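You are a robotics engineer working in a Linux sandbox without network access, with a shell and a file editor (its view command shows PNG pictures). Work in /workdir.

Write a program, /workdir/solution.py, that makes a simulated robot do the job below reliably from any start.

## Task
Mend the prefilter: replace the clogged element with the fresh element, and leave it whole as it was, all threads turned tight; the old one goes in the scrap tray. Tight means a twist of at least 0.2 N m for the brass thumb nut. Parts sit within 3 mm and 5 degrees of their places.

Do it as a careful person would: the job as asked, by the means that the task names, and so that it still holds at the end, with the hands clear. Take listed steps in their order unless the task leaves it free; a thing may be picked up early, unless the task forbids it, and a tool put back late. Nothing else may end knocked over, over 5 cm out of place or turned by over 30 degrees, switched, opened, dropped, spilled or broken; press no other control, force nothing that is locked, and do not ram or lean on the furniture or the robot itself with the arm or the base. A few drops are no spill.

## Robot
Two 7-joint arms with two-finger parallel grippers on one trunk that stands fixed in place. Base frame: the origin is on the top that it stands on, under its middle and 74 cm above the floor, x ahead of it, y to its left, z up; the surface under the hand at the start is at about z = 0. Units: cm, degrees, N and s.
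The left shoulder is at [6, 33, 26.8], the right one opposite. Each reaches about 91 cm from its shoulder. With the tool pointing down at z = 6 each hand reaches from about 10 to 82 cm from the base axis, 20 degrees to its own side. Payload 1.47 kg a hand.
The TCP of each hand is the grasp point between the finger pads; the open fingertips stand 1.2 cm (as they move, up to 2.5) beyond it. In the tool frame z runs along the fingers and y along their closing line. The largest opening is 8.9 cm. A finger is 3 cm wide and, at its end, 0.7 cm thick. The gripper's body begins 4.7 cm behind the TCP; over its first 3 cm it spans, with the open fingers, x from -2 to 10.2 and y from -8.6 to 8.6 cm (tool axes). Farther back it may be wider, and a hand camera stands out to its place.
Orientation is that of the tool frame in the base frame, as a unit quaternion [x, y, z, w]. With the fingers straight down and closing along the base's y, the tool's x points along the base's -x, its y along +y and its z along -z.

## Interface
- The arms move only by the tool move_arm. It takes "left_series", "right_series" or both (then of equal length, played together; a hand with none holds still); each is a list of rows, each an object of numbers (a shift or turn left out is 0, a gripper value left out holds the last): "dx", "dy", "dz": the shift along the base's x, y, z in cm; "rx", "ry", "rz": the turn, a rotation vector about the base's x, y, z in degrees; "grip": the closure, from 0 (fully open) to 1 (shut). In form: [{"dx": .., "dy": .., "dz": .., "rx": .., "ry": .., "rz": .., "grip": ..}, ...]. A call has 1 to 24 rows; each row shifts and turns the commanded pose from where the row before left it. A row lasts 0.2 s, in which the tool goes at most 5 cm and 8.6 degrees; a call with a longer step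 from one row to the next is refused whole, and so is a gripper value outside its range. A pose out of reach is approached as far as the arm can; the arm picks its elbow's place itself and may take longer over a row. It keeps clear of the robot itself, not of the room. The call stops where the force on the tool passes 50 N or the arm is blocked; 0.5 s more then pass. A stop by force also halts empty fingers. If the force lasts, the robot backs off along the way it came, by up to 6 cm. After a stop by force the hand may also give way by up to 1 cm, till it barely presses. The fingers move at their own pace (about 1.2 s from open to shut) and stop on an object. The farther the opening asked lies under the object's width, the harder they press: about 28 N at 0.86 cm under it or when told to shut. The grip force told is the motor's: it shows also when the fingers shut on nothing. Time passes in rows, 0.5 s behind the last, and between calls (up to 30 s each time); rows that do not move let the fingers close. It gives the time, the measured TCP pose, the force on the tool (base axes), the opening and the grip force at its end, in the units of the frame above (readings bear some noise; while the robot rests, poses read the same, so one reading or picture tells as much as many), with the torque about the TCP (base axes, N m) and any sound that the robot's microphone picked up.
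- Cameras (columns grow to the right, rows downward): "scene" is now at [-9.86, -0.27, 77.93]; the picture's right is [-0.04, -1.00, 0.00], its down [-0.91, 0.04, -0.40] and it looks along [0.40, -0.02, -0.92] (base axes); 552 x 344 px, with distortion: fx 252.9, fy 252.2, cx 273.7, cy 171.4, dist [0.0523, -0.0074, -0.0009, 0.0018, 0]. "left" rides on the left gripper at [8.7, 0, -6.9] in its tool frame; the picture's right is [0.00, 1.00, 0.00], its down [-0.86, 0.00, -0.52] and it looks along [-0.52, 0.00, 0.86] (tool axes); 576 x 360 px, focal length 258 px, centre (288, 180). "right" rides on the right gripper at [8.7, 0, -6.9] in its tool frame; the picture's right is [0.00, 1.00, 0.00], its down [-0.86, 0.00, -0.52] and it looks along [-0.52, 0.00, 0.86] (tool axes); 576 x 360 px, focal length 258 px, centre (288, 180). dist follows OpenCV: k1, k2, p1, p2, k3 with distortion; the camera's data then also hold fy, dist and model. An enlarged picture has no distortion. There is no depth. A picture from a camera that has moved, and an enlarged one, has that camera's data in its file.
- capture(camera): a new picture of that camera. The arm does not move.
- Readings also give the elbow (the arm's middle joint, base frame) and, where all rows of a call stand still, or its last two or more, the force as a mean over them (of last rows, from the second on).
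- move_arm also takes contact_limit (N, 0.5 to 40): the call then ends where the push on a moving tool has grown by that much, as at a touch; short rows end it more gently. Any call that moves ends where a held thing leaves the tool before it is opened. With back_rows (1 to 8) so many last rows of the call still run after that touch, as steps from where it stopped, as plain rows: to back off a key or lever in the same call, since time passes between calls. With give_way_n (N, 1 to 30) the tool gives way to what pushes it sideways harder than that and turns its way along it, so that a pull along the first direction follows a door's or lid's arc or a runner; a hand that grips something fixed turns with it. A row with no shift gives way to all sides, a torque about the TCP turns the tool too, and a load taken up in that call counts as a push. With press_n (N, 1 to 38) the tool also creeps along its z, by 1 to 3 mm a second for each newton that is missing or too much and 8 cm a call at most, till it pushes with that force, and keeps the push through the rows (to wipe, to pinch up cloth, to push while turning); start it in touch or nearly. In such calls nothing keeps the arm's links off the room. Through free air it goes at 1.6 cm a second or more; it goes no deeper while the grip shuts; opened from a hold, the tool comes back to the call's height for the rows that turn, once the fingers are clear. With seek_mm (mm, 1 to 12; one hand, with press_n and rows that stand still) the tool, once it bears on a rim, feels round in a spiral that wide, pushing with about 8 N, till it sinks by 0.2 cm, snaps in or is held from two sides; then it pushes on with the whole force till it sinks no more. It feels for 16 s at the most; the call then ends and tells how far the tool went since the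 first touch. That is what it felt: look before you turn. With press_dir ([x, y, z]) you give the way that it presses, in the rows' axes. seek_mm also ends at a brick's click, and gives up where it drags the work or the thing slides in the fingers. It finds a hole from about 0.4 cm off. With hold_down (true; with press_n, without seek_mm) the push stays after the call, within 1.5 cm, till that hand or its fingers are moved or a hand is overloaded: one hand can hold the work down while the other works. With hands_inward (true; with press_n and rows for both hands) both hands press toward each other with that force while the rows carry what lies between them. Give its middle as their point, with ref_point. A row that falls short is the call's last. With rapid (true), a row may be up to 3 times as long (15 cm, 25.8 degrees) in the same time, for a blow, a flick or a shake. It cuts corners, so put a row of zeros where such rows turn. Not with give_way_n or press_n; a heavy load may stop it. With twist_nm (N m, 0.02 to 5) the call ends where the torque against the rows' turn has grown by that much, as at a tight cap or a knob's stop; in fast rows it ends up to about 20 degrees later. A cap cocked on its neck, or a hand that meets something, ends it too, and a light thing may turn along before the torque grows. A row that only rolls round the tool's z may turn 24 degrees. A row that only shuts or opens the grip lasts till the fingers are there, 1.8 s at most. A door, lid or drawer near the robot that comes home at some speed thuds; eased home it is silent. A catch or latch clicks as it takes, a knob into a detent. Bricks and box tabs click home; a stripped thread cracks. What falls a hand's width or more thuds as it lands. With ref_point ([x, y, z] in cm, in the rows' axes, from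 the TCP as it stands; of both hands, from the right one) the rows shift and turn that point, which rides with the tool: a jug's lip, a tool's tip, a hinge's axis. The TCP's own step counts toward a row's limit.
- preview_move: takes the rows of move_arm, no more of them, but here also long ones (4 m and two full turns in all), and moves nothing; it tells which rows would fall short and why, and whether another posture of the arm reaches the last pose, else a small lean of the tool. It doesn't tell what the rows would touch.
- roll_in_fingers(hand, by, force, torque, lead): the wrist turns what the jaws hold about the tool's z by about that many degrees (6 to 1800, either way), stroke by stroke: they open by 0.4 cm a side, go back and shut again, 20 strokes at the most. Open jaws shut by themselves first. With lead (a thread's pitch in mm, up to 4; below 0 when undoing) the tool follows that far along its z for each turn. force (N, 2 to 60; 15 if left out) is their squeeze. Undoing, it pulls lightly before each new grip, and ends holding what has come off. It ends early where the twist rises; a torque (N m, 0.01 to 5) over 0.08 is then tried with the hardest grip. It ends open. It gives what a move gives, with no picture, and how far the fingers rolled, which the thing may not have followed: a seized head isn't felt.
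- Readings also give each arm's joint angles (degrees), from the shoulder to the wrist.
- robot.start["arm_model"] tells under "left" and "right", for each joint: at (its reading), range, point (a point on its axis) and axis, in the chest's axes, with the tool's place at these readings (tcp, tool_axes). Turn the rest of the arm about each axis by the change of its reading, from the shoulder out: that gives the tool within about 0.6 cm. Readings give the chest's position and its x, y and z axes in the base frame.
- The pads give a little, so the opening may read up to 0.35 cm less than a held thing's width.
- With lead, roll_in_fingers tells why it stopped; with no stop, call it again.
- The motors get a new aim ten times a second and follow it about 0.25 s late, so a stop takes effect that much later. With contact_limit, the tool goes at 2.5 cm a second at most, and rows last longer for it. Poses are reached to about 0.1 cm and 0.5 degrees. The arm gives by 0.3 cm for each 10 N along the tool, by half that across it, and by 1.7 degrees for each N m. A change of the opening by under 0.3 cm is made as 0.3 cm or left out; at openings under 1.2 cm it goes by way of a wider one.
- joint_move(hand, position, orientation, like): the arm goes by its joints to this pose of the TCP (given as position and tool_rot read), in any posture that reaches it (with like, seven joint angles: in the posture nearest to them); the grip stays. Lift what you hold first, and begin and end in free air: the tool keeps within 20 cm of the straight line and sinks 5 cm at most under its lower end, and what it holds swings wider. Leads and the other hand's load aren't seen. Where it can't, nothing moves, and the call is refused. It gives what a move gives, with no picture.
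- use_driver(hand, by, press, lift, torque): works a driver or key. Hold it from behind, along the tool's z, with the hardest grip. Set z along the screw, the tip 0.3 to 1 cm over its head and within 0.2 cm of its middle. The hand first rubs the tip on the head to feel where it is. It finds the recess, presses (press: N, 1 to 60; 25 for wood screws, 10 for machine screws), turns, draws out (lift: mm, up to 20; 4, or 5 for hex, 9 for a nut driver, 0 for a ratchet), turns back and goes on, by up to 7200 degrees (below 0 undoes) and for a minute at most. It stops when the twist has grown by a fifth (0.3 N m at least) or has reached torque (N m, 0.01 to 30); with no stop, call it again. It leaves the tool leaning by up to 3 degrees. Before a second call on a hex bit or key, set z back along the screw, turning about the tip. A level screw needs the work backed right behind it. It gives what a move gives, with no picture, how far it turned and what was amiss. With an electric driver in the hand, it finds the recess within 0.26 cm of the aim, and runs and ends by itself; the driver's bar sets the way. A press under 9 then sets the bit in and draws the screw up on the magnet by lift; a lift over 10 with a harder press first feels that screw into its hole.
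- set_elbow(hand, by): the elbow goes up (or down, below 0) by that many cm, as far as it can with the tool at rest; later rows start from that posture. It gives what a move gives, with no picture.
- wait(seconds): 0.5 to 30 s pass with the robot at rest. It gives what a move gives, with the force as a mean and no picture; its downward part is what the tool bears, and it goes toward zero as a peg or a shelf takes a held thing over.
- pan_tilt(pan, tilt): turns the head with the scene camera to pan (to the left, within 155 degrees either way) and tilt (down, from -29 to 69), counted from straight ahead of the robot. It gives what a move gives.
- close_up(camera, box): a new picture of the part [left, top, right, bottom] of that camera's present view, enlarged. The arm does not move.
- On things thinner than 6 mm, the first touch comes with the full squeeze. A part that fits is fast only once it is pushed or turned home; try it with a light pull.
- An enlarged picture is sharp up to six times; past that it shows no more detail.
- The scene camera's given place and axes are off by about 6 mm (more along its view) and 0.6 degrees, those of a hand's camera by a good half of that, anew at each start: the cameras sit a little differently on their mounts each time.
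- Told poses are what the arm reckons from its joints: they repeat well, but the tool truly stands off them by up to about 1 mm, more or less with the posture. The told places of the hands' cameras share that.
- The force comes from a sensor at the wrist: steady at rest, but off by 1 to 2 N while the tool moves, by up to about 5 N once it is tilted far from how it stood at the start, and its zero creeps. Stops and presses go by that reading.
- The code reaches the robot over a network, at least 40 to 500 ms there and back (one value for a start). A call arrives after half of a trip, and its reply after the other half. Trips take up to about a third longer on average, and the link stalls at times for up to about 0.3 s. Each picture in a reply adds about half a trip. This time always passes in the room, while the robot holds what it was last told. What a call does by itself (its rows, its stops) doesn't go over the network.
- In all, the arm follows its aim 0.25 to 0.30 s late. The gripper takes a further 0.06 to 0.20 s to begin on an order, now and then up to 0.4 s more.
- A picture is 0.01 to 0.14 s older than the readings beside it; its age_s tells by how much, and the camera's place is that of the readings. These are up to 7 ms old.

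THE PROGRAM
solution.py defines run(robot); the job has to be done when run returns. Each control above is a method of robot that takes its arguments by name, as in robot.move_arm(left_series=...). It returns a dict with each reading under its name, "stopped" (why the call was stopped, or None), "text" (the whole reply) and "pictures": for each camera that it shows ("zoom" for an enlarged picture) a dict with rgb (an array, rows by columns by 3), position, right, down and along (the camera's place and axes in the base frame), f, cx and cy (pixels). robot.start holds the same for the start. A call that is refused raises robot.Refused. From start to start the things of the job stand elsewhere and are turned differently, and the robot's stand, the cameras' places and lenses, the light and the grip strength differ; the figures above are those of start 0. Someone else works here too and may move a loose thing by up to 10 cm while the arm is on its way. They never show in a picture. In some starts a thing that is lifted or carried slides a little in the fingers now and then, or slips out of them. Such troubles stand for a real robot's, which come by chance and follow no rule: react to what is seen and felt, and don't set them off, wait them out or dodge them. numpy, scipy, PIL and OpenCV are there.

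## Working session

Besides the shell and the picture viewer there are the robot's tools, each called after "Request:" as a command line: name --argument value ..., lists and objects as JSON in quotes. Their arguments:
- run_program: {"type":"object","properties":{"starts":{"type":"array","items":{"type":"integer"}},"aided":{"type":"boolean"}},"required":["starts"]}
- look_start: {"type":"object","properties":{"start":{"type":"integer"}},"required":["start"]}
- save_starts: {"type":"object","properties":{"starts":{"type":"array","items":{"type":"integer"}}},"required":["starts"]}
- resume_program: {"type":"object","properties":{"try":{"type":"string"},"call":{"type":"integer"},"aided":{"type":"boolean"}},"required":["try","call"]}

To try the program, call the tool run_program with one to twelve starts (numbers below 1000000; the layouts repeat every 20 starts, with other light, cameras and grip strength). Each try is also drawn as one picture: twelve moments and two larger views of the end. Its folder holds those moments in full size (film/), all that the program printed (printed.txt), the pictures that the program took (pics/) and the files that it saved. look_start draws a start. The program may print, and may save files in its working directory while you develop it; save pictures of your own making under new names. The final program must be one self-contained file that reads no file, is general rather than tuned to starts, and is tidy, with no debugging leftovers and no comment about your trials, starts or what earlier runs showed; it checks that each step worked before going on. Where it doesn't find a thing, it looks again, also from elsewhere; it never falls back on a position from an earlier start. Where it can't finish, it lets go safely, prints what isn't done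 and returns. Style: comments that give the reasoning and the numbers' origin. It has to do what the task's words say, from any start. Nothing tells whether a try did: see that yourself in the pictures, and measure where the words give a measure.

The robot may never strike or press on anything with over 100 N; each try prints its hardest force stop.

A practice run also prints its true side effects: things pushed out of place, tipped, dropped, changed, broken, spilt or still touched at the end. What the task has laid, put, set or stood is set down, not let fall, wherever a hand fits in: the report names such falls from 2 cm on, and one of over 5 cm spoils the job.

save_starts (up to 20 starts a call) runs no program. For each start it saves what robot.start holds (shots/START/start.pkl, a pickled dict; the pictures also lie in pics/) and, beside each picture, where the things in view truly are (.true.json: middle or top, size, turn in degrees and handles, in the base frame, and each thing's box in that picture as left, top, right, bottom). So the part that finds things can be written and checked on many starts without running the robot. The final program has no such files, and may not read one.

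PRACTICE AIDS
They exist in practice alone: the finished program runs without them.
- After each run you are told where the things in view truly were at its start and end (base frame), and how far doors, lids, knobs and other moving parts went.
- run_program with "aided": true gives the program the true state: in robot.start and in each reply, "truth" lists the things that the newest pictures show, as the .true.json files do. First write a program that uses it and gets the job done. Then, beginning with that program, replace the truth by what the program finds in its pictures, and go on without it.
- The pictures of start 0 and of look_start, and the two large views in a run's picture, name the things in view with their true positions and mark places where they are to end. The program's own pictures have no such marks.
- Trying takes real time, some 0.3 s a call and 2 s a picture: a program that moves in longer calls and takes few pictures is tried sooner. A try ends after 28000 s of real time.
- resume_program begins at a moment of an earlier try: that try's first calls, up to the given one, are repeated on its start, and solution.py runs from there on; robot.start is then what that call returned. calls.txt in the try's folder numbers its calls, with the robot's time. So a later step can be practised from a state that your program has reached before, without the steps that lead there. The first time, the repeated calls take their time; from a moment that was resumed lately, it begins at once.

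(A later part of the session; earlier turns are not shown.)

```bash
cd /workdir && cat dev/c_see.py dev/d_table.py
```

```text
class View:
    """One picture with the camera that took it."""

    def __init__(self, picture):
        self.rgb = np.asarray(picture["rgb"], np.float32)
        self.origin = np.array(picture["position"], float)
        self.axes = np.array([picture[k] for k in ("right", "down", "along")], float)
        self.focus = np.array([picture["f"], picture.get("fy") or picture["f"]])
        self.centre = np.array([picture["cx"], picture["cy"]])
        self.dist = picture.get("dist")

    def placed(self, origin, axes):
        view = copy.copy(self)
        view.origin, view.axes = origin, axes
        return view

    def pixels(self, points):
        local = (np.asarray(points, float) - self.origin) @ self.axes.T
        depth = np.maximum(local[..., 2], 1e-3)
        x, y = local[..., 0] / depth, local[..., 1] / depth
        if self.dist is not None:
            k1, k2, p1, p2, k3 = self.dist
            r2 = np.minimum(x * x + y * y, 3.0)
            gain = 1 + r2 * (k1 + r2 * (k2 + r2 * k3))
            x, y = (x * gain + 2 * p1 * x * y + p2 * (r2 + 2 * x * x),
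                    y * gain + 2 * p2 * x * y + p1 * (r2 + 2 * y * y))
        return np.stack([x, y], -1) * self.focus + self.centre

    def shows(self, points, margin=0):
        uv = self.pixels(points)
        return ((uv >= margin) & (uv <= np.array(self.rgb.shape[1::-1]) - 1 - margin)).all(-1)

    def colours(self, points):
        uv = self.pixels(points).astype(np.float32)
        return cv2.remap(self.rgb, uv[..., 0], uv[..., 1], cv2.INTER_LINEAR, borderMode=cv2.BORDER_REPLICATE)

    def plan(self, xy, z, half, cell):
        steps = np.arange(-half, half + cell / 2, cell)
        x, y = np.meshgrid(xy[0] + steps, xy[1] + steps, indexing="ij")
        points = np.stack([x, y, np.full_like(x, z)], -1)
        return points, self.colours(points)

    def cast(self, points, z):
        """Where the lines of sight through these points meet the level z."""
        ray = np.asarray(points, float) - self.origin
        return (self.origin + ray * (z - self.origin[2]) / ray[..., 2:])[..., :2]


def circle(xy, z, radii, count):
    """Points on concentric level circles, as an array of angles by radii by 3."""
    turn = np.linspace(0, 2 * np.pi, count, endpoint=False)[:, None]
    radii = np.atleast_1d(radii)[None]
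    x, y = xy[0] + radii * np.cos(turn), xy[1] + radii * np.sin(turn)
    return np.stack([x, y, np.full_like(x, z)], -1)


def tints(colours):
    """Green over red and blue over green, as logarithms: they hardly change with the light."""
    log = np.log(np.asarray(colours) + 8.0)
    return log[..., 1] - log[..., 0], log[..., 2] - log[..., 1]


class Edges:
    """How clearly a plan view shows an edge of each direction."""

    def __init__(self, view, xy, z, half, cell):
        self.points, colours = view.plan(xy, z, half, cell)
        self.cell, self.known = cell, {}
        light = cv2.GaussianBlur(np.log(colours + 20.0), (0, 0), 0.9)
        gx, gy = np.gradient(light, axis=(0, 1))
        seen = view.shows(self.points)
        self.moments = [(a * b).sum(-1) * seen for a, b in ((gx, gx), (gy, gy), (gx, gy))]

    def facing(self, angle):
        angle = round(angle) % 180
        if angle not in self.known:
            xx, yy, cross = self.moments
            c, s = unit(angle).astype(np.float32)
            across = xx * c * c + yy * s * s + 2 * cross * c * s
            edge = np.sqrt(np.maximum(across, 0)) - 1.5 * np.sqrt(np.maximum(xx + yy - across, 0))
            edge = np.maximum(edge, 0)
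            self.known[angle] = edge / (edge + 0.04)
        return self.known[angle]

    def match(self, outline, most):
        """Best places for an outline of (offset, normal) pairs, as (share of it seen, xy)."""
        votes = 0
        for offset, normal in outline:
            shift = np.float32([[1, 0, -offset[1] / self.cell], [0, 1, -offset[0] / self.cell]])
            votes += cv2.warpAffine(self.facing(normal), shift, self.points.shape[1::-1]) / len(outline)
        peaks = np.argwhere((votes > 0.3) & (votes >= cv2.dilate(votes, np.ones((7, 7)))))
        peaks = sorted(map(tuple, peaks), key=lambda p: -votes[p])[:most]
        return [(float(votes[p]), self.points[p][:2]) for p in peaks]


def fit_disc(view, xy, z, radius):
    """Refine a disc on its rim; gives its middle, its radius and the share of the rim that agrees."""
    xy, size = np.array(xy, float), radius
    for window in (0.18, 0.08):
        radii = size * (1 + np.linspace(-window, window, 41))
        points = circle(xy, z, radii, 90)
        colours = cv2.GaussianBlur(view.colours(points), (0, 0), sigmaX=0.2 / window, sigmaY=0.6)
        slope = np.linalg.norm(np.gradient(colours, axis=1), axis=-1)
        crest = (slope[:, 1:-1] >= slope[:, :-2]) & (slope[:, 1:-1] > slope[:, 2:])
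        crest &= slope[:, 1:-1] > 0.45 * slope.max(1, keepdims=True)
        index = crest.argmax(1) + 1
        good = crest.any(1) & (slope[np.arange(90), index] > 6 * window)
        if good.sum() < 20:
            return xy, size, 0.0
        rim = points[np.arange(90), index, :2][good]
        misfit = lambda p: np.linalg.norm(rim - p[:2], axis=1) - p[2]
        fit = least_squares(misfit, [*xy, size], loss="cauchy", f_scale=0.015 * radius)
        xy, size = fit.x[:2], fit.x[2]
    return xy, size, float((abs(fit.fun) < 0.035 * radius).sum() / 90)


class Disc(NamedTuple):
    xy: np.ndarray
    radius: float
    score: float
    yellow: bool


def find_discs(view, xy, half, z, radius, share=0.62, tolerance=0.08):
    """Level discs of this radius at this height within `half` of xy, the clearest first."""
    edges = Edges(view, xy, z, half + 1.3 * radius, radius / 10)
    discs = []
    for votes, guess in edges.match([(radius * unit(a), a) for a in range(0, 360, 10)], 8):
        if votes < share:
            break
        middle, size, seen = fit_disc(view, guess, z, radius)
        face = np.median(view.colours(circle(middle, z, [0.5 * size, 0.7 * size], 24)).reshape(-1, 3), 0)
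        new = all(apart(middle, d.xy) > radius for d in discs)
        if new and seen >= 0.8 * share and abs(size / radius - 1) < tolerance:
            discs.append(Disc(middle, size, votes * seen, bool(tints(face)[1] < -0.35)))
    return sorted(discs, key=lambda d: -d.score)


def find_bars(view, xy, half, z):
    """Outlines of the cover's bar at this height, as (share seen, xy, angle), the best first."""
    edges = Edges(view, xy, z, half + 7.0, 0.14)
    found = []
    for angle in range(0, 180, 4):
        along, across = unit(angle), unit(angle + 90)
        outline = [(s * along + side * COVER.radius * across, angle + 90) for s in range(-5, 6) for side in (-1, 1)]
        outline += [(end * (COVER.half_length * along + COVER.radius * unit(angle + a)), angle + a)
                    for end in (-1, 1) for a in range(-60, 61, 20)]
        found += [(seen, middle, angle) for seen, middle in edges.match(outline, 1)]
    return sorted(found, key=lambda f: -f[0])


def find_tray(view, xy, half):
    """Middle and angle of the red patch, and whether it has the whole tray's size."""
    points, colours = view.plan(xy, TRAY_RIM - 0.2, half, 0.2)
    green, blue = tints(cv2.GaussianBlur(colours, (0, 0), 1.0))
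    red = ((green < -0.5) & (blue > -0.4) & view.shows(points)).astype(np.uint8)
    count, labels, stats, _ = cv2.connectedComponentsWithStats(red)
    if count < 2 or stats[1:, cv2.CC_STAT_AREA].max() * 0.2 ** 2 < 15:
        return None
    patch = points[labels == 1 + stats[1:, cv2.CC_STAT_AREA].argmax()][:, :2]
    middle, size, angle = cv2.minAreaRect(patch.astype(np.float32))
    whole = np.allclose(sorted(size, reverse=True), 2 * np.array(TRAY_HALF), atol=1.5)
    return np.array(middle), angle + 90 * (size[1] > size[0]), whole


class Eyes:
    """The head camera and the working hand's camera, with their mounting errors taken out."""

    def __init__(self, robot, hand):
        self.robot, self.hand = robot, hand
        self.lens = View(robot.start["pictures"][hand.side])
        back = hand.rot.inv()
        self.seat = back.apply(self.lens.origin - hand.pos), back.apply(self.lens.axes)
        self.mount, self.head_shift = np.zeros(6), np.zeros(3)

    def camera_pose(self, pos, rot, mount):
        return (pos + rot.apply(self.seat[0] + mount[:3]),
                (rot * Rotation.from_rotvec(mount[3:], degrees=True)).apply(self.seat[1]))

    def picture(self, camera, wide, point, reach):
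        height, width = wide.rgb.shape[:2]
        half = max(wide.focus[1] * reach / max((point - wide.origin) @ wide.axes[2], 1.0), height / 11.5)
        if half >= height / 2:
            return View(self.robot.capture(camera=camera)["pictures"][camera])
        half = np.array([half * width / height, half])
        middle = np.clip(wide.pixels(point), half, [width, height] - half)
        box = [int(round(v)) for v in (*(middle - half), *(middle + half))]
        return View(self.robot.close_up(camera=camera, box=box)["pictures"]["zoom"])

    def look(self, point=(0, 0, 0), reach=math.inf):
        pose = self.camera_pose(self.hand.pos, self.hand.rot, self.mount)
        return self.picture(self.hand.side, self.lens.placed(*pose), point, reach).placed(*pose)

    def overview(self, point=None, reach=None):
        view = View(self.robot.capture(camera="scene")["pictures"]["scene"])
        if point is not None:
            view = self.picture("scene", view, point, reach)
        return view.placed(view.origin + self.head_shift, view.axes)

    def calibrate(self, sightings, studs):
        def misfit(p):
            errors = [p[4:] / 0.4]
            for index, pos, rot, ray in sightings:
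                origin, axes = self.camera_pose(pos, rot, p[4:])
                line = ray @ axes
                miss = (origin + line * (NUT_TOP - origin[2]) / line[2])[:2] - p[2 * index:2 * index + 2]
                errors.append(np.arcsinh(miss / 0.06) * 3)
            return np.concatenate(errors)

        fit = least_squares(misfit, np.r_[studs[0], studs[1], self.mount])
        self.mount = fit.x[4:]
        return [fit.x[:2], fit.x[2:4]], 0.02 * float(abs(fit.fun[6:]).max())


class Block(NamedTuple):
    """An upright prism with a rounded rectangle for its plan."""
    xy: np.ndarray
    top: float
    radius: float = 0.0
    half: tuple = (0.0, 0.0)
    angle: float = 0.0

    def gap(self, points):
        offset = points[..., :2] - self.xy
        over = abs(np.stack([offset @ unit(self.angle), offset @ unit(self.angle + 90)], -1)) - self.half
        beside = np.linalg.norm(np.maximum(over, 0), axis=-1) + np.minimum(over.max(-1), 0) - self.radius
        return np.maximum(beside, 2 * (points[..., 2] - self.top))

    def outline(self):
        along, across = unit(self.angle), unit(self.angle + 90)
        return np.array([self.xy + a * self.half[0] * along + b * self.half[1] * across + self.radius * unit(turn)
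                         for a in (-1, 0, 1) for b in (-1, 1) for turn in range(0, 360, 45)])


def hand_points(pos, phi, opening, lean=0.0):
    """Points on the hand's outside, in the base frame."""
    half = opening / 2
    rings = [(2.5, 1.3, half), (2.5, 1.3, half + 0.8), (0.5, 1.3, half + 1.0), (-1.5, 1.5, half + 2.6),
             (-3.2, 1.8, half + 4.0), (-4.7, 2.0, max(half + 4.2, 6.5)), (-7.7, 3.8, 4.5)]
    points = [(a * x, b * y, z) for z, x, y in rings for a in (-1, 0, 1) for b in (-1, 1)]
    points += [(x, y, -4.7) for x in (-2, 0, 2, 4, 6, 8, 10.2) for y in (-2.5, 0, 2.5)]
    points += [(x, y, -4.7) for x in (-2, 2) for y in (-4.5, 4.5)] + [(-3.8, 0, -7.7), (11, 0, -8.5)]
    return pos + attitude(phi, lean).apply(points)


class Table:
    """What stands on the table, to keep the hand and its load clear of it."""

    CELL, MIDDLE, HALF = 0.5, np.array([28.0, 6.0]), 36.0

    def __init__(self):
        self.blocks = {"mast": Block(np.zeros(2), 80.0, 1.5, (2.5, 2.0)), "foot": Block(np.zeros(2), 3.0, 5.5),
                       "left": Block(SHOULDER["left"], 40.0, 7.0), "right": Block(SHOULDER["right"], 40.0, 7.0)}
        self.distance = None

    def map_the_rest(self, view):
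        points, colours = view.plan(self.MIDDLE, 0.0, self.HALF, self.CELL)
        green = tints(cv2.GaussianBlur(colours, (0, 0), 0.8))[0]
        taken = (green < np.percentile(green, 75) - 0.19).astype(np.uint8)
        for block in self.blocks.values():
            shadow = np.vstack([view.cast([at(p, z) for p in block.outline()], 0.0) for z in (0, min(block.top, 25))])
            hull = cv2.convexHull(np.int32((shadow - points[0, 0, :2])[:, ::-1] / self.CELL + 0.5))
            cv2.fillConvexPoly(taken, hull, 0)
            cv2.polylines(taken, [hull], True, 0, 5)
        taken = cv2.morphologyEx(taken, cv2.MORPH_OPEN, np.ones((3, 3), np.uint8))
        taken[[0, -1]], taken[:, [0, -1]] = 1, 1
        outside, inside = (cv2.distanceTransform(m, cv2.DIST_L2, 5) for m in (1 - taken, taken))
        self.distance = (outside - inside) * self.CELL

    def room(self, points, but=()):
        """The least gap between these points and anything but the things named."""
        cells = (points[:, :2] - self.MIDDLE + self.HALF) / self.CELL + 0.5
        rows, columns = np.clip(cells.astype(int), 0, len(self.distance) - 1).T
        gaps = [np.maximum(self.distance[rows, columns] + 0.3 * points[:, 2], points[:, 2] - 27.0)]
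        gaps += [block.gap(points) for name, block in self.blocks.items() if name not in but]
        return float(np.min(gaps))
```

```bash
cd /workdir && cat dev/e_job.py dev/z_debug.py show.py
```

```text
class Thing:
    """A loose part, and where it was last known to stand."""

    def __init__(self, name, kind, xy, foot, angle=0.0):
        self.name, self.kind, self.xy, self.foot, self.angle = name, kind, np.array(xy, float), foot, angle

    top = property(lambda self: self.foot + self.kind.height)
    grip_z = property(lambda self: self.top + self.kind.above)

    def block(self):
        return Block(self.xy, self.top, self.kind.radius, (self.kind.half_length, 0.0), self.angle)


class Job:
    def __init__(self, robot):
        self.robot, self.hand = robot, Hand(robot, "right")
        self.eyes, self.table = Eyes(robot, self.hand), Table()
        self.load, self.seat_rise = None, {}

    def note(self, thing):
        self.table.blocks[thing.name] = thing.block()

    # ---- finding things

    def clear_view(self):
        idle = Hand(self.robot, "left")
        idle.move([36, 48, 36], idle.phi + (-70 if idle.joints[6] > 0 else 90))
        idle.repose([11, 82, 32], 85)
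        idle.repose([-22, 78, 32], 122)
        self.hand.move(self.hand.pos + [0, 0, 3], 135)
        self.stand_aside()
        self.robot.pan_tilt(pan=8, tilt=62)

    def stand_aside(self):
        self.hand.move([20, -20, 40], 90)
        self.hand.repose(self.hand.aim, 90)

    def survey(self):
        eyes = self.eyes
        wide, close = eyes.overview(), eyes.overview(at((24, 4), 0), 26)
        nuts = [d.xy for d in find_discs(close, (26, 6), 26, NUT_TOP, NUT.radius, tolerance=0.12) if d.yellow]
        pairs = [(a, b) for a in nuts for b in nuts if a.sum() < b.sum() and abs(apart(a, b) - STUD_SPAN) < 0.6]
        if not pairs:
            raise Trouble("the filter is not in sight")
        self.studs = list(pairs[0])
        rough = np.mean(self.studs, 0)
        self.measure_studs()
        shift = at(self.centre - rough, 0)
        eyes.head_shift = shift
        wide, close = (v.placed(v.origin + shift, v.axes) for v in (wide, close))
        self.nuts = [Thing(f"nut {k + 1}", NUT, stud, BAR_TOP) for k, stud in enumerate(self.studs)]
        self.cover = Thing("cover", COVER, self.centre, SOCKET_FLOOR, self.axis)
        self.old = Thing("clogged element", ELEMENT, self.centre, SOCKET_FLOOR)
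        caps = [d.xy for d in find_discs(close, self.centre, 28, ELEMENT.height, ELEMENT.radius) if not d.yellow]
        self.fresh = Thing("fresh element", ELEMENT, caps[0], 0.0)
        for thing in (*self.nuts, self.cover, self.old, self.fresh):
            self.note(thing)
        middle, angle, _ = find_tray(wide, Table.MIDDLE, Table.HALF)
        self.table.blocks.update(
            tray=Block(middle, TRAY_RIM, 0.0, TRAY_HALF, angle),
            plate=Block(self.centre, 2.8, 0.0, (7.5, 4.8), self.axis), socket=Block(self.centre, 5.0, 3.2),
            **{f"stud {k + 1}": Block(stud, STUD_TOP, 0.5) for k, stud in enumerate(self.studs)})
        self.table.map_the_rest(wide)

    def measure_studs(self):
        hand, eyes = self.hand, self.eyes
        centre = np.mean(self.studs, 0)
        phi = hand.outward(centre)
        hand.move(at(centre, 36), phi + 60, opening=OPEN)
        hand.move(at(centre, 24))
        hand.repose(hand.aim, phi + 60)
        sightings = []

        def sight(index, half):
            view = eyes.look(at(self.studs[index], NUT_TOP), NUT.radius + half + 0.4)
            discs = find_discs(view, self.studs[index], half, NUT_TOP, NUT.radius, 0.55, 0.12)
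            if discs:
                sightings.append((index, hand.pos, hand.rot, view.axes @ (at(discs[0].xy, NUT_TOP) - view.origin)))
            LOG("sight", index, discs[:1])

        for turn in (60, -30):
            hand.move(phi=phi + turn)
            sight(0, 3.0), sight(1, 3.0)
        self.studs, error = eyes.calibrate(sightings, self.studs)
        LOG("studs", self.studs, error, eyes.mount)
        for index, turns in ((0, (-55, 25, 105)), (1, (105, 25, -55))):
            for turn in turns:
                hand.move(at(self.studs[index], 18.0), phi + turn)
                sight(index, 0.8)
        self.studs, error = eyes.calibrate(sightings, self.studs)
        LOG("studs", self.studs, error, eyes.mount, apart(*self.studs))
        self.centre, self.axis = np.mean(self.studs, 0), bearing(self.studs[1] - self.studs[0])

    # ---- getting about

    def opening(self, thing):
        return 2 * thing.kind.radius + 1.8

    def roll_choices(self, xy, angle=None):
        outward = self.hand.outward(xy)
        if angle is None:
            return list(outward + np.arange(-WRIST_RANGE, WRIST_RANGE + 1, 15.0))
        turns = [wrap(angle + flip - outward) for flip in (0, 180)]
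        return [outward + turn for turn in turns if abs(turn) <= WRIST_RANGE]

    def route(self, xy, phi, z_end):
        hand = self.hand
        hang = self.load.kind.height + self.load.kind.above if self.load else 2.5
        start, phi0 = hand.aim, hand.phi
        for z in NUT_TOP + 1.6 + max(hang, 2.5) + np.array([0, 3, 6, 9]):
            path = [hand_points(at(start[:2] + s * (xy - start[:2]), z), phi0 + s * (phi - phi0), hand.width)
                    for s in np.linspace(0, 1, 12)]
            if self.table.room(np.vstack(path), but=("mast", "left", "right")) > 1.0:
                break
        up, over, end = (at(start, max(z, start[2])), phi0, 0.0), (at(xy, max(z, z_end)), phi, 0.0), (at(xy, z_end), phi, 0.0)
        for middle in ([], [(up[0], phi, 0.0)], [(over[0], phi0, 0.0)]):
            way = [up, *middle, over]
            if all(abs(w[1] - hand.outward(w[0])) < WRIST_RANGE + 12 for w in middle) and hand.reaches(way + [end]):
                return way
        return None

    def go_over(self, xy, z, opening, phis, but=()):
        """Bring the hand over xy, rolled so that it will have most room when down at z."""
        hand = self.hand
        room = lambda phi: self.table.room(hand_points(at(xy, z), phi, opening), but)
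        for phi in sorted(phis, key=lambda p: -min(room(p), 3.0) + 0.002 * abs(p - hand.phi)):
            way = self.route(np.asarray(xy), phi, z)
            if way:
                LOG("go_over", xy, "phi", phi, "room", room(phi), "z", way[-1][0][2], len(way))
                for pos, roll, _ in way:
                    if np.linalg.norm(pos - hand.aim) > 0.1 or abs(roll - hand.phi) > 0.5:
                        hand.move(pos, roll, step=3.0)
                if abs(hand.joints[4]) > 10:
                    before = hand.joints
                    hand.call("set_elbow", hand=hand.side, by=8)
                    hand.resync()
                    LOG("elbow", before.round(), hand.joints.round(), hand.pos - hand.aim)
                return phi
        raise Trouble("a place is out of reach")

    def free_spot(self, thing):
        kind = thing.kind
        grid = [thing.xy + [x, y] for x in np.arange(-24, 25, 1.5) for y in np.arange(-24, 25, 1.5)]
        spots = []
        for xy in grid:
            outline = Thing("", kind, xy, 0.0, thing.angle).block().outline()
            gap = self.table.room(np.c_[outline, np.zeros(len(outline))], but=(thing.name,))
            near_robot = max(0, 23 - apart(xy, SHOULDER["left"])) + max(0, 18 - apart(xy, (0, 0)))
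            spots.append((apart(xy, thing.xy) - 4 * min(gap, 5.5) + 2 * near_robot, tuple(xy)))
        return np.array(min(spots)[1])

    # ---- handling

    def see(self, thing, half):
        """Look for the thing round its last place; note where it stands."""
        kind = thing.kind
        view = self.eyes.look(at(thing.xy, thing.top), half + kind.radius + kind.half_length)
        if kind is COVER:
            bars = find_bars(view, thing.xy, half, thing.top)
            LOG("bars", bars[:2])
            if not bars or bars[0][0] < 0.55:
                return False
            _, xy, angle = bars[0]
            thing.xy, thing.angle = xy, thing.angle + wrap(2 * (angle - thing.angle)) / 2
            holes = self.holes(thing.xy, thing.angle, thing.top, 0.7) if half < 3 else None
            if holes:
                thing.xy, thing.angle = np.mean(holes, 0), bearing(holes[1] - holes[0])
        else:
            others = [t.xy for t in (*self.nuts, self.old, self.fresh) if t is not thing]
            discs = [d for d in find_discs(view, thing.xy, half, thing.top, kind.radius, 0.62 if half > 3 else 0.5)
                     if (kind is NUT or d.yellow == (thing is self.old)) and all(apart(d.xy, o) > 1.5 for o in others)]
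            LOG("discs", discs[:2])
            if not discs:
                return False
            thing.xy = discs[0].xy
        self.note(thing)
        return True

    def holes(self, xy, angle, z, half):
        found = []
        for end in (-1, 1):
            guess = xy + end * STUD_SPAN / 2 * unit(angle)
            view = self.eyes.look(at(guess, z), half + 0.8)
            found += find_discs(view, guess, half, z, HOLE_RADIUS, 0.5, 0.2)[:1]
        LOG("holes", found)
        return [d.xy for d in found] if len(found) == 2 else None

    def take(self, thing, phi):
        hand, kind = self.hand, thing.kind
        hand.move(at(thing.xy, thing.top + 3.2), phi, opening=self.opening(thing))
        hand.settle(at(thing.xy, thing.top + 3.2), phi)
        if hand.feel_to(thing.grip_z, 6.0, 0.35):
            raise Trouble("something is in the fingers' way")
        hand.grip(kind.squeeze)
        LOG("grip", thing.name, hand.width, hand.force, hand.read("finger_force"))
        if abs(hand.width - 2 * kind.radius) > 0.3:
            raise Trouble("the fingers missed it")
        self.load = thing
        del self.table.blocks[thing.name]

    def fetch(self, thing):
        hand = self.hand
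        for _ in range(4):
            known = thing.xy, thing.angle
            phis = self.roll_choices(thing.xy, thing.angle if thing.kind is COVER else None)
            phi = self.go_over(thing.xy, thing.grip_z, self.opening(thing), phis, but=(thing.name,))
            hand.grip(OPEN)
            if not self.see(thing, 12.0):
                raise Trouble("not in sight")
            if apart(known[0], thing.xy) > 1.5 or abs(known[1] - thing.angle) > 8:
                continue
            hand.move(at(thing.xy, thing.top + 4.8), opening=self.opening(thing) + 1.0)
            if self.see(thing, 1.5):
                if thing.kind is COVER:
                    phi += wrap(2 * (thing.angle - phi)) / 2
                return self.take(thing, phi)
        raise Trouble("not in sight")

    def in_hand(self):
        """How far the load's middle lies from the tool's axis."""
        hand, thing = self.hand, self.load
        top = hand.pos[2] - thing.kind.above
        if thing.kind is COVER:
            holes = self.holes(hand.pos[:2], hand.phi, top, 0.7)
            middle = np.mean(holes, 0) if holes else None
        else:
            view = self.eyes.look(at(hand.pos, top), 2.8)
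            discs = find_discs(view, hand.pos[:2], 1.0, top, thing.kind.radius, 0.3, 0.15)
            LOG("held", discs[:1])
            middle = discs[0].xy if discs else None
        offset = None if middle is None else middle - hand.pos[:2]
        LOG("in_hand", thing.name, offset if offset is None else np.array([offset @ unit(hand.phi), offset @ unit(hand.phi + 90)]), HELD(self))
        return offset

    def release(self, xy, foot):
        hand, thing = self.hand, self.load
        hand.grip(self.opening(thing))
        thing.xy, thing.foot, self.load = np.array(xy[:2]), foot, None
        self.note(thing)
        hand.move(at(hand.aim, thing.top + 4.8), step=1.5)

    def set_down(self, xy, floor=0.0, but=()):
        hand, thing = self.hand, self.load
        z = floor + thing.kind.height + thing.kind.above
        phis = [hand.phi] if thing.kind is COVER else self.roll_choices(xy)
        self.go_over(xy, z, self.opening(thing), phis, but)
        hand.move(at(xy, z + 1.6), step=3.0)
        touched = hand.feel_to(z - 0.6, 3.0)
        LOG("set_down", thing.name, bool(touched), hand.pos[2] - z, hand.force)
        self.release(hand.pos, floor)

    def insert(self, xy, foot, phis, start):
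        hand, thing = self.hand, self.load
        z = foot + thing.kind.height + thing.kind.above
        phi = self.go_over(xy, z, self.opening(thing), phis, but=[t.name for t in (self.cover, self.fresh)] + ["socket", "plate"])
        offset = self.in_hand()
        aim = xy - (0 if offset is None else offset)
        hand.move(at(aim, z + start), step=2.0)
        hand.settle(at(aim, z + start), phi)
        MARK("insert " + thing.name)
        TOLERANCE(self, aim, z, start, phi)
        touched = hand.feel_to(z - 0.4, 5.0)
        LOG("insert", thing.name, bool(touched), hand.pos - at(aim, z), hand.force)
        return hand.pos[2] - z

    # ---- threads

    def sweep(self, stud):
        outward = self.hand.outward(stud)
        room = lambda phi: self.table.room(hand_points(at(stud, NUT_TOP + NUT.above), phi, 3.6),
                                           but=("nut 1", "nut 2", "stud 1", "stud 2", "cover"))
        starts = outward + np.arange(-WRIST_RANGE, WRIST_RANGE - STROKE + 1, 7.0)
        return max(starts, key=lambda s: min(3.0, *(room(s + t) for t in range(0, 170, 20))) - 0.002 * abs(s + STROKE / 2 - outward))

    def roll(self, angle, lead=True):
        count = max(1, math.ceil(abs(angle) / 23.01))
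        return [{"rz": angle / count, "dz": lead * PITCH * angle / count / 360}] * count

    def stroke(self, pos, phi, angle, lead=True, after=()):
        """Swing the open fingers back to phi, shut them on the nut and turn it."""
        hand = self.hand
        if hand.width < 3.2 or abs(phi - hand.phi) > 2:
            hand.play([{"dz": float(min(0.0, pos[2] - hand.aim[2]))}, {"grip": closure(3.6)}] + self.roll(phi - hand.phi, False))
        trim = as_row(pos - hand.pos, attitude(phi) * hand.rot.inv())
        if hand.play([trim, {"grip": 1.0}] + self.roll(angle, lead) + list(after)):
            raise Trouble("the nut could not be turned")
        if abs(hand.width - 2 * NUT.radius) > 0.3:
            raise Trouble("the fingers missed the nut")

    def come_to_nut(self, nut, phi):
        hand = self.hand
        self.go_over(nut.xy, nut.grip_z, 3.6, [phi], but=(nut.name, "cover"))
        hand.move(at(nut.xy, nut.top + 3.2), opening=3.6)
        if hand.feel_to(nut.grip_z, 6.0, 0.35):
            raise Trouble("something is in the fingers' way")

    def nut_rise(self, stud):
        """How far the nut on this stud stands above its seat."""
        guess = self.hand.pos[2] - NUT.above
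        view = self.eyes.look(at(stud, guess), 2.4)
        discs = find_discs(view, stud, 0.8, guess, NUT.radius, 0.45, 0.12)
        if not discs:
            raise Trouble("the nut is not in sight")
        away = stud - view.origin[:2]
        share = (discs[0].xy - view.origin[:2]) @ away / (away @ away)
        return view.origin[2] - (view.origin[2] - guess) / share - NUT_TOP

    def unscrew(self, nut):
        hand, first, seated = self.hand, self.sweep(nut.xy), nut.grip_z
        self.come_to_nut(nut, first + STROKE)
        self.seat_rise[nut.name] = self.nut_rise(nut.xy)
        unloaded, pulls = hand.force[2], []
        for stroke in range(24):
            z = seated + min(stroke * PITCH * STROKE / 360, 0.8)
            self.stroke(at(nut.xy, z), first, STROKE, after=[{"dz": 0.3}, {}, {}, {}])
            pulls.append(hand.force[2] - unloaded)
            if hand.force[2] - unloaded > -2.5 and not hand.feel_to(STUD_TOP + 3.6, 6.0):
                break
        LOG("unscrew", first, stroke + 1, np.array(pulls), hand.width, hand.joints, self.seat_rise[nut.name])
        self.load = nut
        del self.table.blocks[nut.name]

    def run_down(self, stud, seat):
        hand, nut = self.hand, self.load
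        first, z = self.sweep(stud) + STROKE, NUT_TOP + NUT.above
        rise = self.insert(stud, BAR_TOP, [first], 2.2)
        hand.play([{"dz": -0.08}] + self.roll(-STROKE))
        self.load = None
        for _ in range(12):
            hand.grip(3.6)
            rise = self.nut_rise(stud) - seat
            LOG("rise", rise, hand.phi, TRUE("nut", stud))
            angle = 360 * (rise - 0.025) / PITCH
            if angle < 50:
                break
            count = min(4, math.ceil(angle / STROKE))
            for k in range(count):
                self.stroke(at(stud, z + rise - k * PITCH * STROKE / 360), first, -min(STROKE, angle / count))
        self.load = nut
        self.release(stud, BAR_TOP)

    def tighten(self, nut):
        hand, first = self.hand, self.sweep(nut.xy) + STROKE
        self.come_to_nut(nut, first)
        self.stroke(at(nut.xy, nut.grip_z), first, -STROKE + 40, lead=False)
        torques = []
        for _ in range(10):
            hand.play([{"rz": -3.0}])
            torques.append(hand.read("ft_torque")[2])
        hand.grip(3.6)
        LOG("tight", np.array(torques), TRUE("nut", nut.xy), TRUE("cover", nut.xy), self.nut_rise(nut.xy) - self.seat_rise[nut.name])
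        hand.move(at(hand.aim, nut.top + 4.1), step=1.5)

    def do(self):
        hand = self.hand
        self.clear_view()
        self.survey()
        for nut in self.nuts:
            self.unscrew(nut)
            self.in_hand()
            self.set_down(self.free_spot(nut))
        MARK("cover")
        phi = self.go_over(self.centre, self.cover.grip_z, self.opening(self.cover), self.roll_choices(self.centre, self.axis), but=("cover",))
        self.take(self.cover, phi)
        LOG("lift", hand.feel_to(self.cover.grip_z + 3.5, 12.0, 0.4))
        self.in_hand()
        self.set_down(self.free_spot(self.cover))
        MARK("old")
        phi = self.go_over(self.centre, self.old.grip_z, self.opening(self.old), self.roll_choices(self.centre), but=(self.old.name,))
        self.take(self.old, phi)
        LOG("lift", hand.feel_to(self.old.grip_z + 3.0, 12.0, 0.4))
        self.in_hand()
        tray = self.table.blocks["tray"]
        self.go_over(tray.xy, 6.0, self.opening(self.old), self.roll_choices(tray.xy), but=("tray",))
        LOG("tray", tray.xy, find_tray(self.eyes.look(), tray.xy, 20))
        self.set_down(tray.xy, TRAY_FLOOR, but=("tray",))
        MARK("fresh")
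        self.fetch(self.fresh)
        self.insert(self.centre, SOCKET_FLOOR, self.roll_choices(self.centre), 3.0)
        self.release(self.centre, SOCKET_FLOOR)
        MARK("cover back")
        self.fetch(self.cover)
        self.insert(self.centre, SOCKET_FLOOR, self.roll_choices(self.centre, self.axis), 6.0)
        self.release(self.centre, SOCKET_FLOOR)
        for nut, stud in zip(self.nuts, self.studs):
            MARK("nut back")
            self.fetch(nut)
            self.run_down(stud, self.seat_rise[nut.name])
        for nut in self.nuts[::-1] * 3:
            self.tighten(nut)
        hand.move(at(hand.aim, 26))
        self.eyes.look()


def run(robot):
    Job(robot).do()


# ======== development only ========
import pickle
np.set_printoptions(suppress=True, precision=2, linewidth=220)
_LOG, _DATA, _STATE = [], [], {"calls": 0, "truth": {}, "time": 0}
def _fmt(a):
    if isinstance(a, (float, np.floating)): return f"{a:.2f}"
    if isinstance(a, np.ndarray): return "[" + " ".join(_fmt(float(x)) for x in a.ravel()) + "]"
    if isinstance(a, (list, tuple)): return "(" + " ".join(_fmt(x) for x in a) + ")"
    return str(a)[:600]
def LOG(*a):
    _LOG.append(f"{_STATE['calls']:4d} {_STATE['time']:6.1f} " + " ".join(_fmt(x) for x in a))
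def MARK(t): LOG("MARK", t)
def TRUE(name, xy):
    r = _STATE["robot"].capture(camera="right")
    c = [t for t in r.get("truth", []) if name in t["name"] and "centre" in t]
    if not c: return None
    t = min(c, key=lambda t: apart(t["centre"], xy)); return (t["centre"], t["yaw"], t["tilt"])
def HELD(job):
    h, t = job.hand, job.load
    c = [x for x in _STATE["truth"] if t.name.split()[0] in x["name"] and "centre" in x]
    if not c: return None
    x = min(c, key=lambda x: np.linalg.norm(x["centre"] - h.pos))
    return ("true", h.rot.inv().apply(x["centre"] - h.pos), x["tilt"])
def TOLERANCE(job, aim, z, start, phi):
    h = job.hand
    if abs(job.robot.start["left_position"][0] - 38.66) > 0.02 or job.load.name == "nut 2": return
    out = []
    for d in (0.1, 0.16, 0.22, 0.3, 0.4):
        for a in (0, 90):
            p = at(aim + d * unit(phi + a), z + start)
            h.move(p); h.settle(p, phi)
            h.feel_to(z - 0.4, 5.0); out.append((d, a, h.pos[2] - z, round(float(np.hypot(*h.force[:2])), 1)))
            h.feel_to(z + start, 15.0, 0.4)
        if out[-1][2] > 1 and out[-2][2] > 1: break
    LOG("TOL", job.load.name, *out); job.in_hand()
    h.move(at(aim, z + start)); h.settle(at(aim, z + start), phi)
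class _Spy:
    def __init__(self, robot): self._r, self.start, self.Refused = robot, robot.start, robot.Refused; self._last = robot.start
    def __getattr__(self, name):
        def f(**k):
            _STATE["calls"] += 1
            r = getattr(self._r, name)(**k)
            _STATE["time"] = r.get("time", _STATE["time"])
            if "right_position" in r: self._last = r
            if name in ("capture", "close_up"):
                _STATE["truth"] = r.get("truth", [])
                for cam, p in r["pictures"].items():
                    q = dict(p); q["rgb"] = cv2.imencode(".jpg", p["rgb"][..., ::-1], [cv2.IMWRITE_JPEG_QUALITY, 97, cv2.IMWRITE_JPEG_SAMPLING_FACTOR, cv2.IMWRITE_JPEG_SAMPLING_FACTOR_444])[1]
                    _DATA.append((_STATE["calls"], k["camera"] + ("zoom" if cam == "zoom" else ""), q, self._last["right_position"], self._last["right_tool_rot"], _STATE["truth"], self._last["right_gripper_width"]))
            elif name != "preview_move":
                e = [l for l in r["text"].split("\n") if not l.startswith(("left", "right_", "right joints", "chest", "head", "time")) or "out of reach" in l]
                e = [l for l in e if "as was asked" not in l and "amount asked" not in l]
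                if e: LOG("   !", name, " | ".join(l[:130] for l in e))
            return r
        return f
_run = run
def run(robot):
    import traceback
    spy = _STATE["robot"] = _Spy(robot)
    try:
        _run(spy)
    except Exception:
        LOG(traceback.format_exc()[-600:].replace("\n", " / ")); print(traceback.format_exc()[-100:])
        try:
            spy.wait(seconds=1); LOG("end", [(t["name"], t["centre"], t["tilt"]) for t in spy.capture(camera="right").get("truth", []) if "centre" in t]); spy.capture(camera="scene")
        except Exception: pass
    open("log.txt", "w").write("\n".join(_LOG) + "\n")
    pickle.dump(_DATA, open("data.pkl", "wb"))
import pickle,sys,numpy as np,cv2
def sheet(ims,cols,out='pics/m.png',w=None):
    if w: ims=[cv2.resize(i,(w,int(i.shape[0]*w/i.shape[1])),interpolation=cv2.INTER_AREA if i.shape[1]>w else cv2.INTER_CUBIC) for i in ims]
    h=max(i.shape[0] for i in ims); w=max(i.shape[1] for i in ims)
    W=np.zeros((h*((len(ims)+cols-1)//cols),w*cols,3),np.uint8)
    for k,i in enumerate(ims):
        if i.ndim==2: i=np.dstack([i]*3)
        W[h*(k//cols):h*(k//cols)+i.shape[0],w*(k%cols):w*(k%cols)+i.shape[1]]=i
    cv2.imwrite(out,W[...,::-1])
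def label(i,t):
    i=np.ascontiguousarray(i.copy()); cv2.putText(i,str(t),(3,13),0,.45,(255,255,0),1); return i
def data(run): return pickle.load(open(f'runs/{run}/data.pkl','rb'))
def data(run):
    D=pickle.load(open(f'runs/{run}/data.pkl','rb'))
    for d in D:
        if d[2]['rgb'].ndim<3: d[2]['rgb']=cv2.imdecode(d[2]['rgb'],1)[...,::-1]
    return D
def load():
    g={}
    for f in 'a_head b_arm c_see d_table e_job'.split(): exec(open(f'/workdir/dev/{f}.py').read(),g)
    np.set_printoptions(suppress=True,precision=2,linewidth=200)
    return {k:v for k,v in g.items() if not k.startswith('__')}
```

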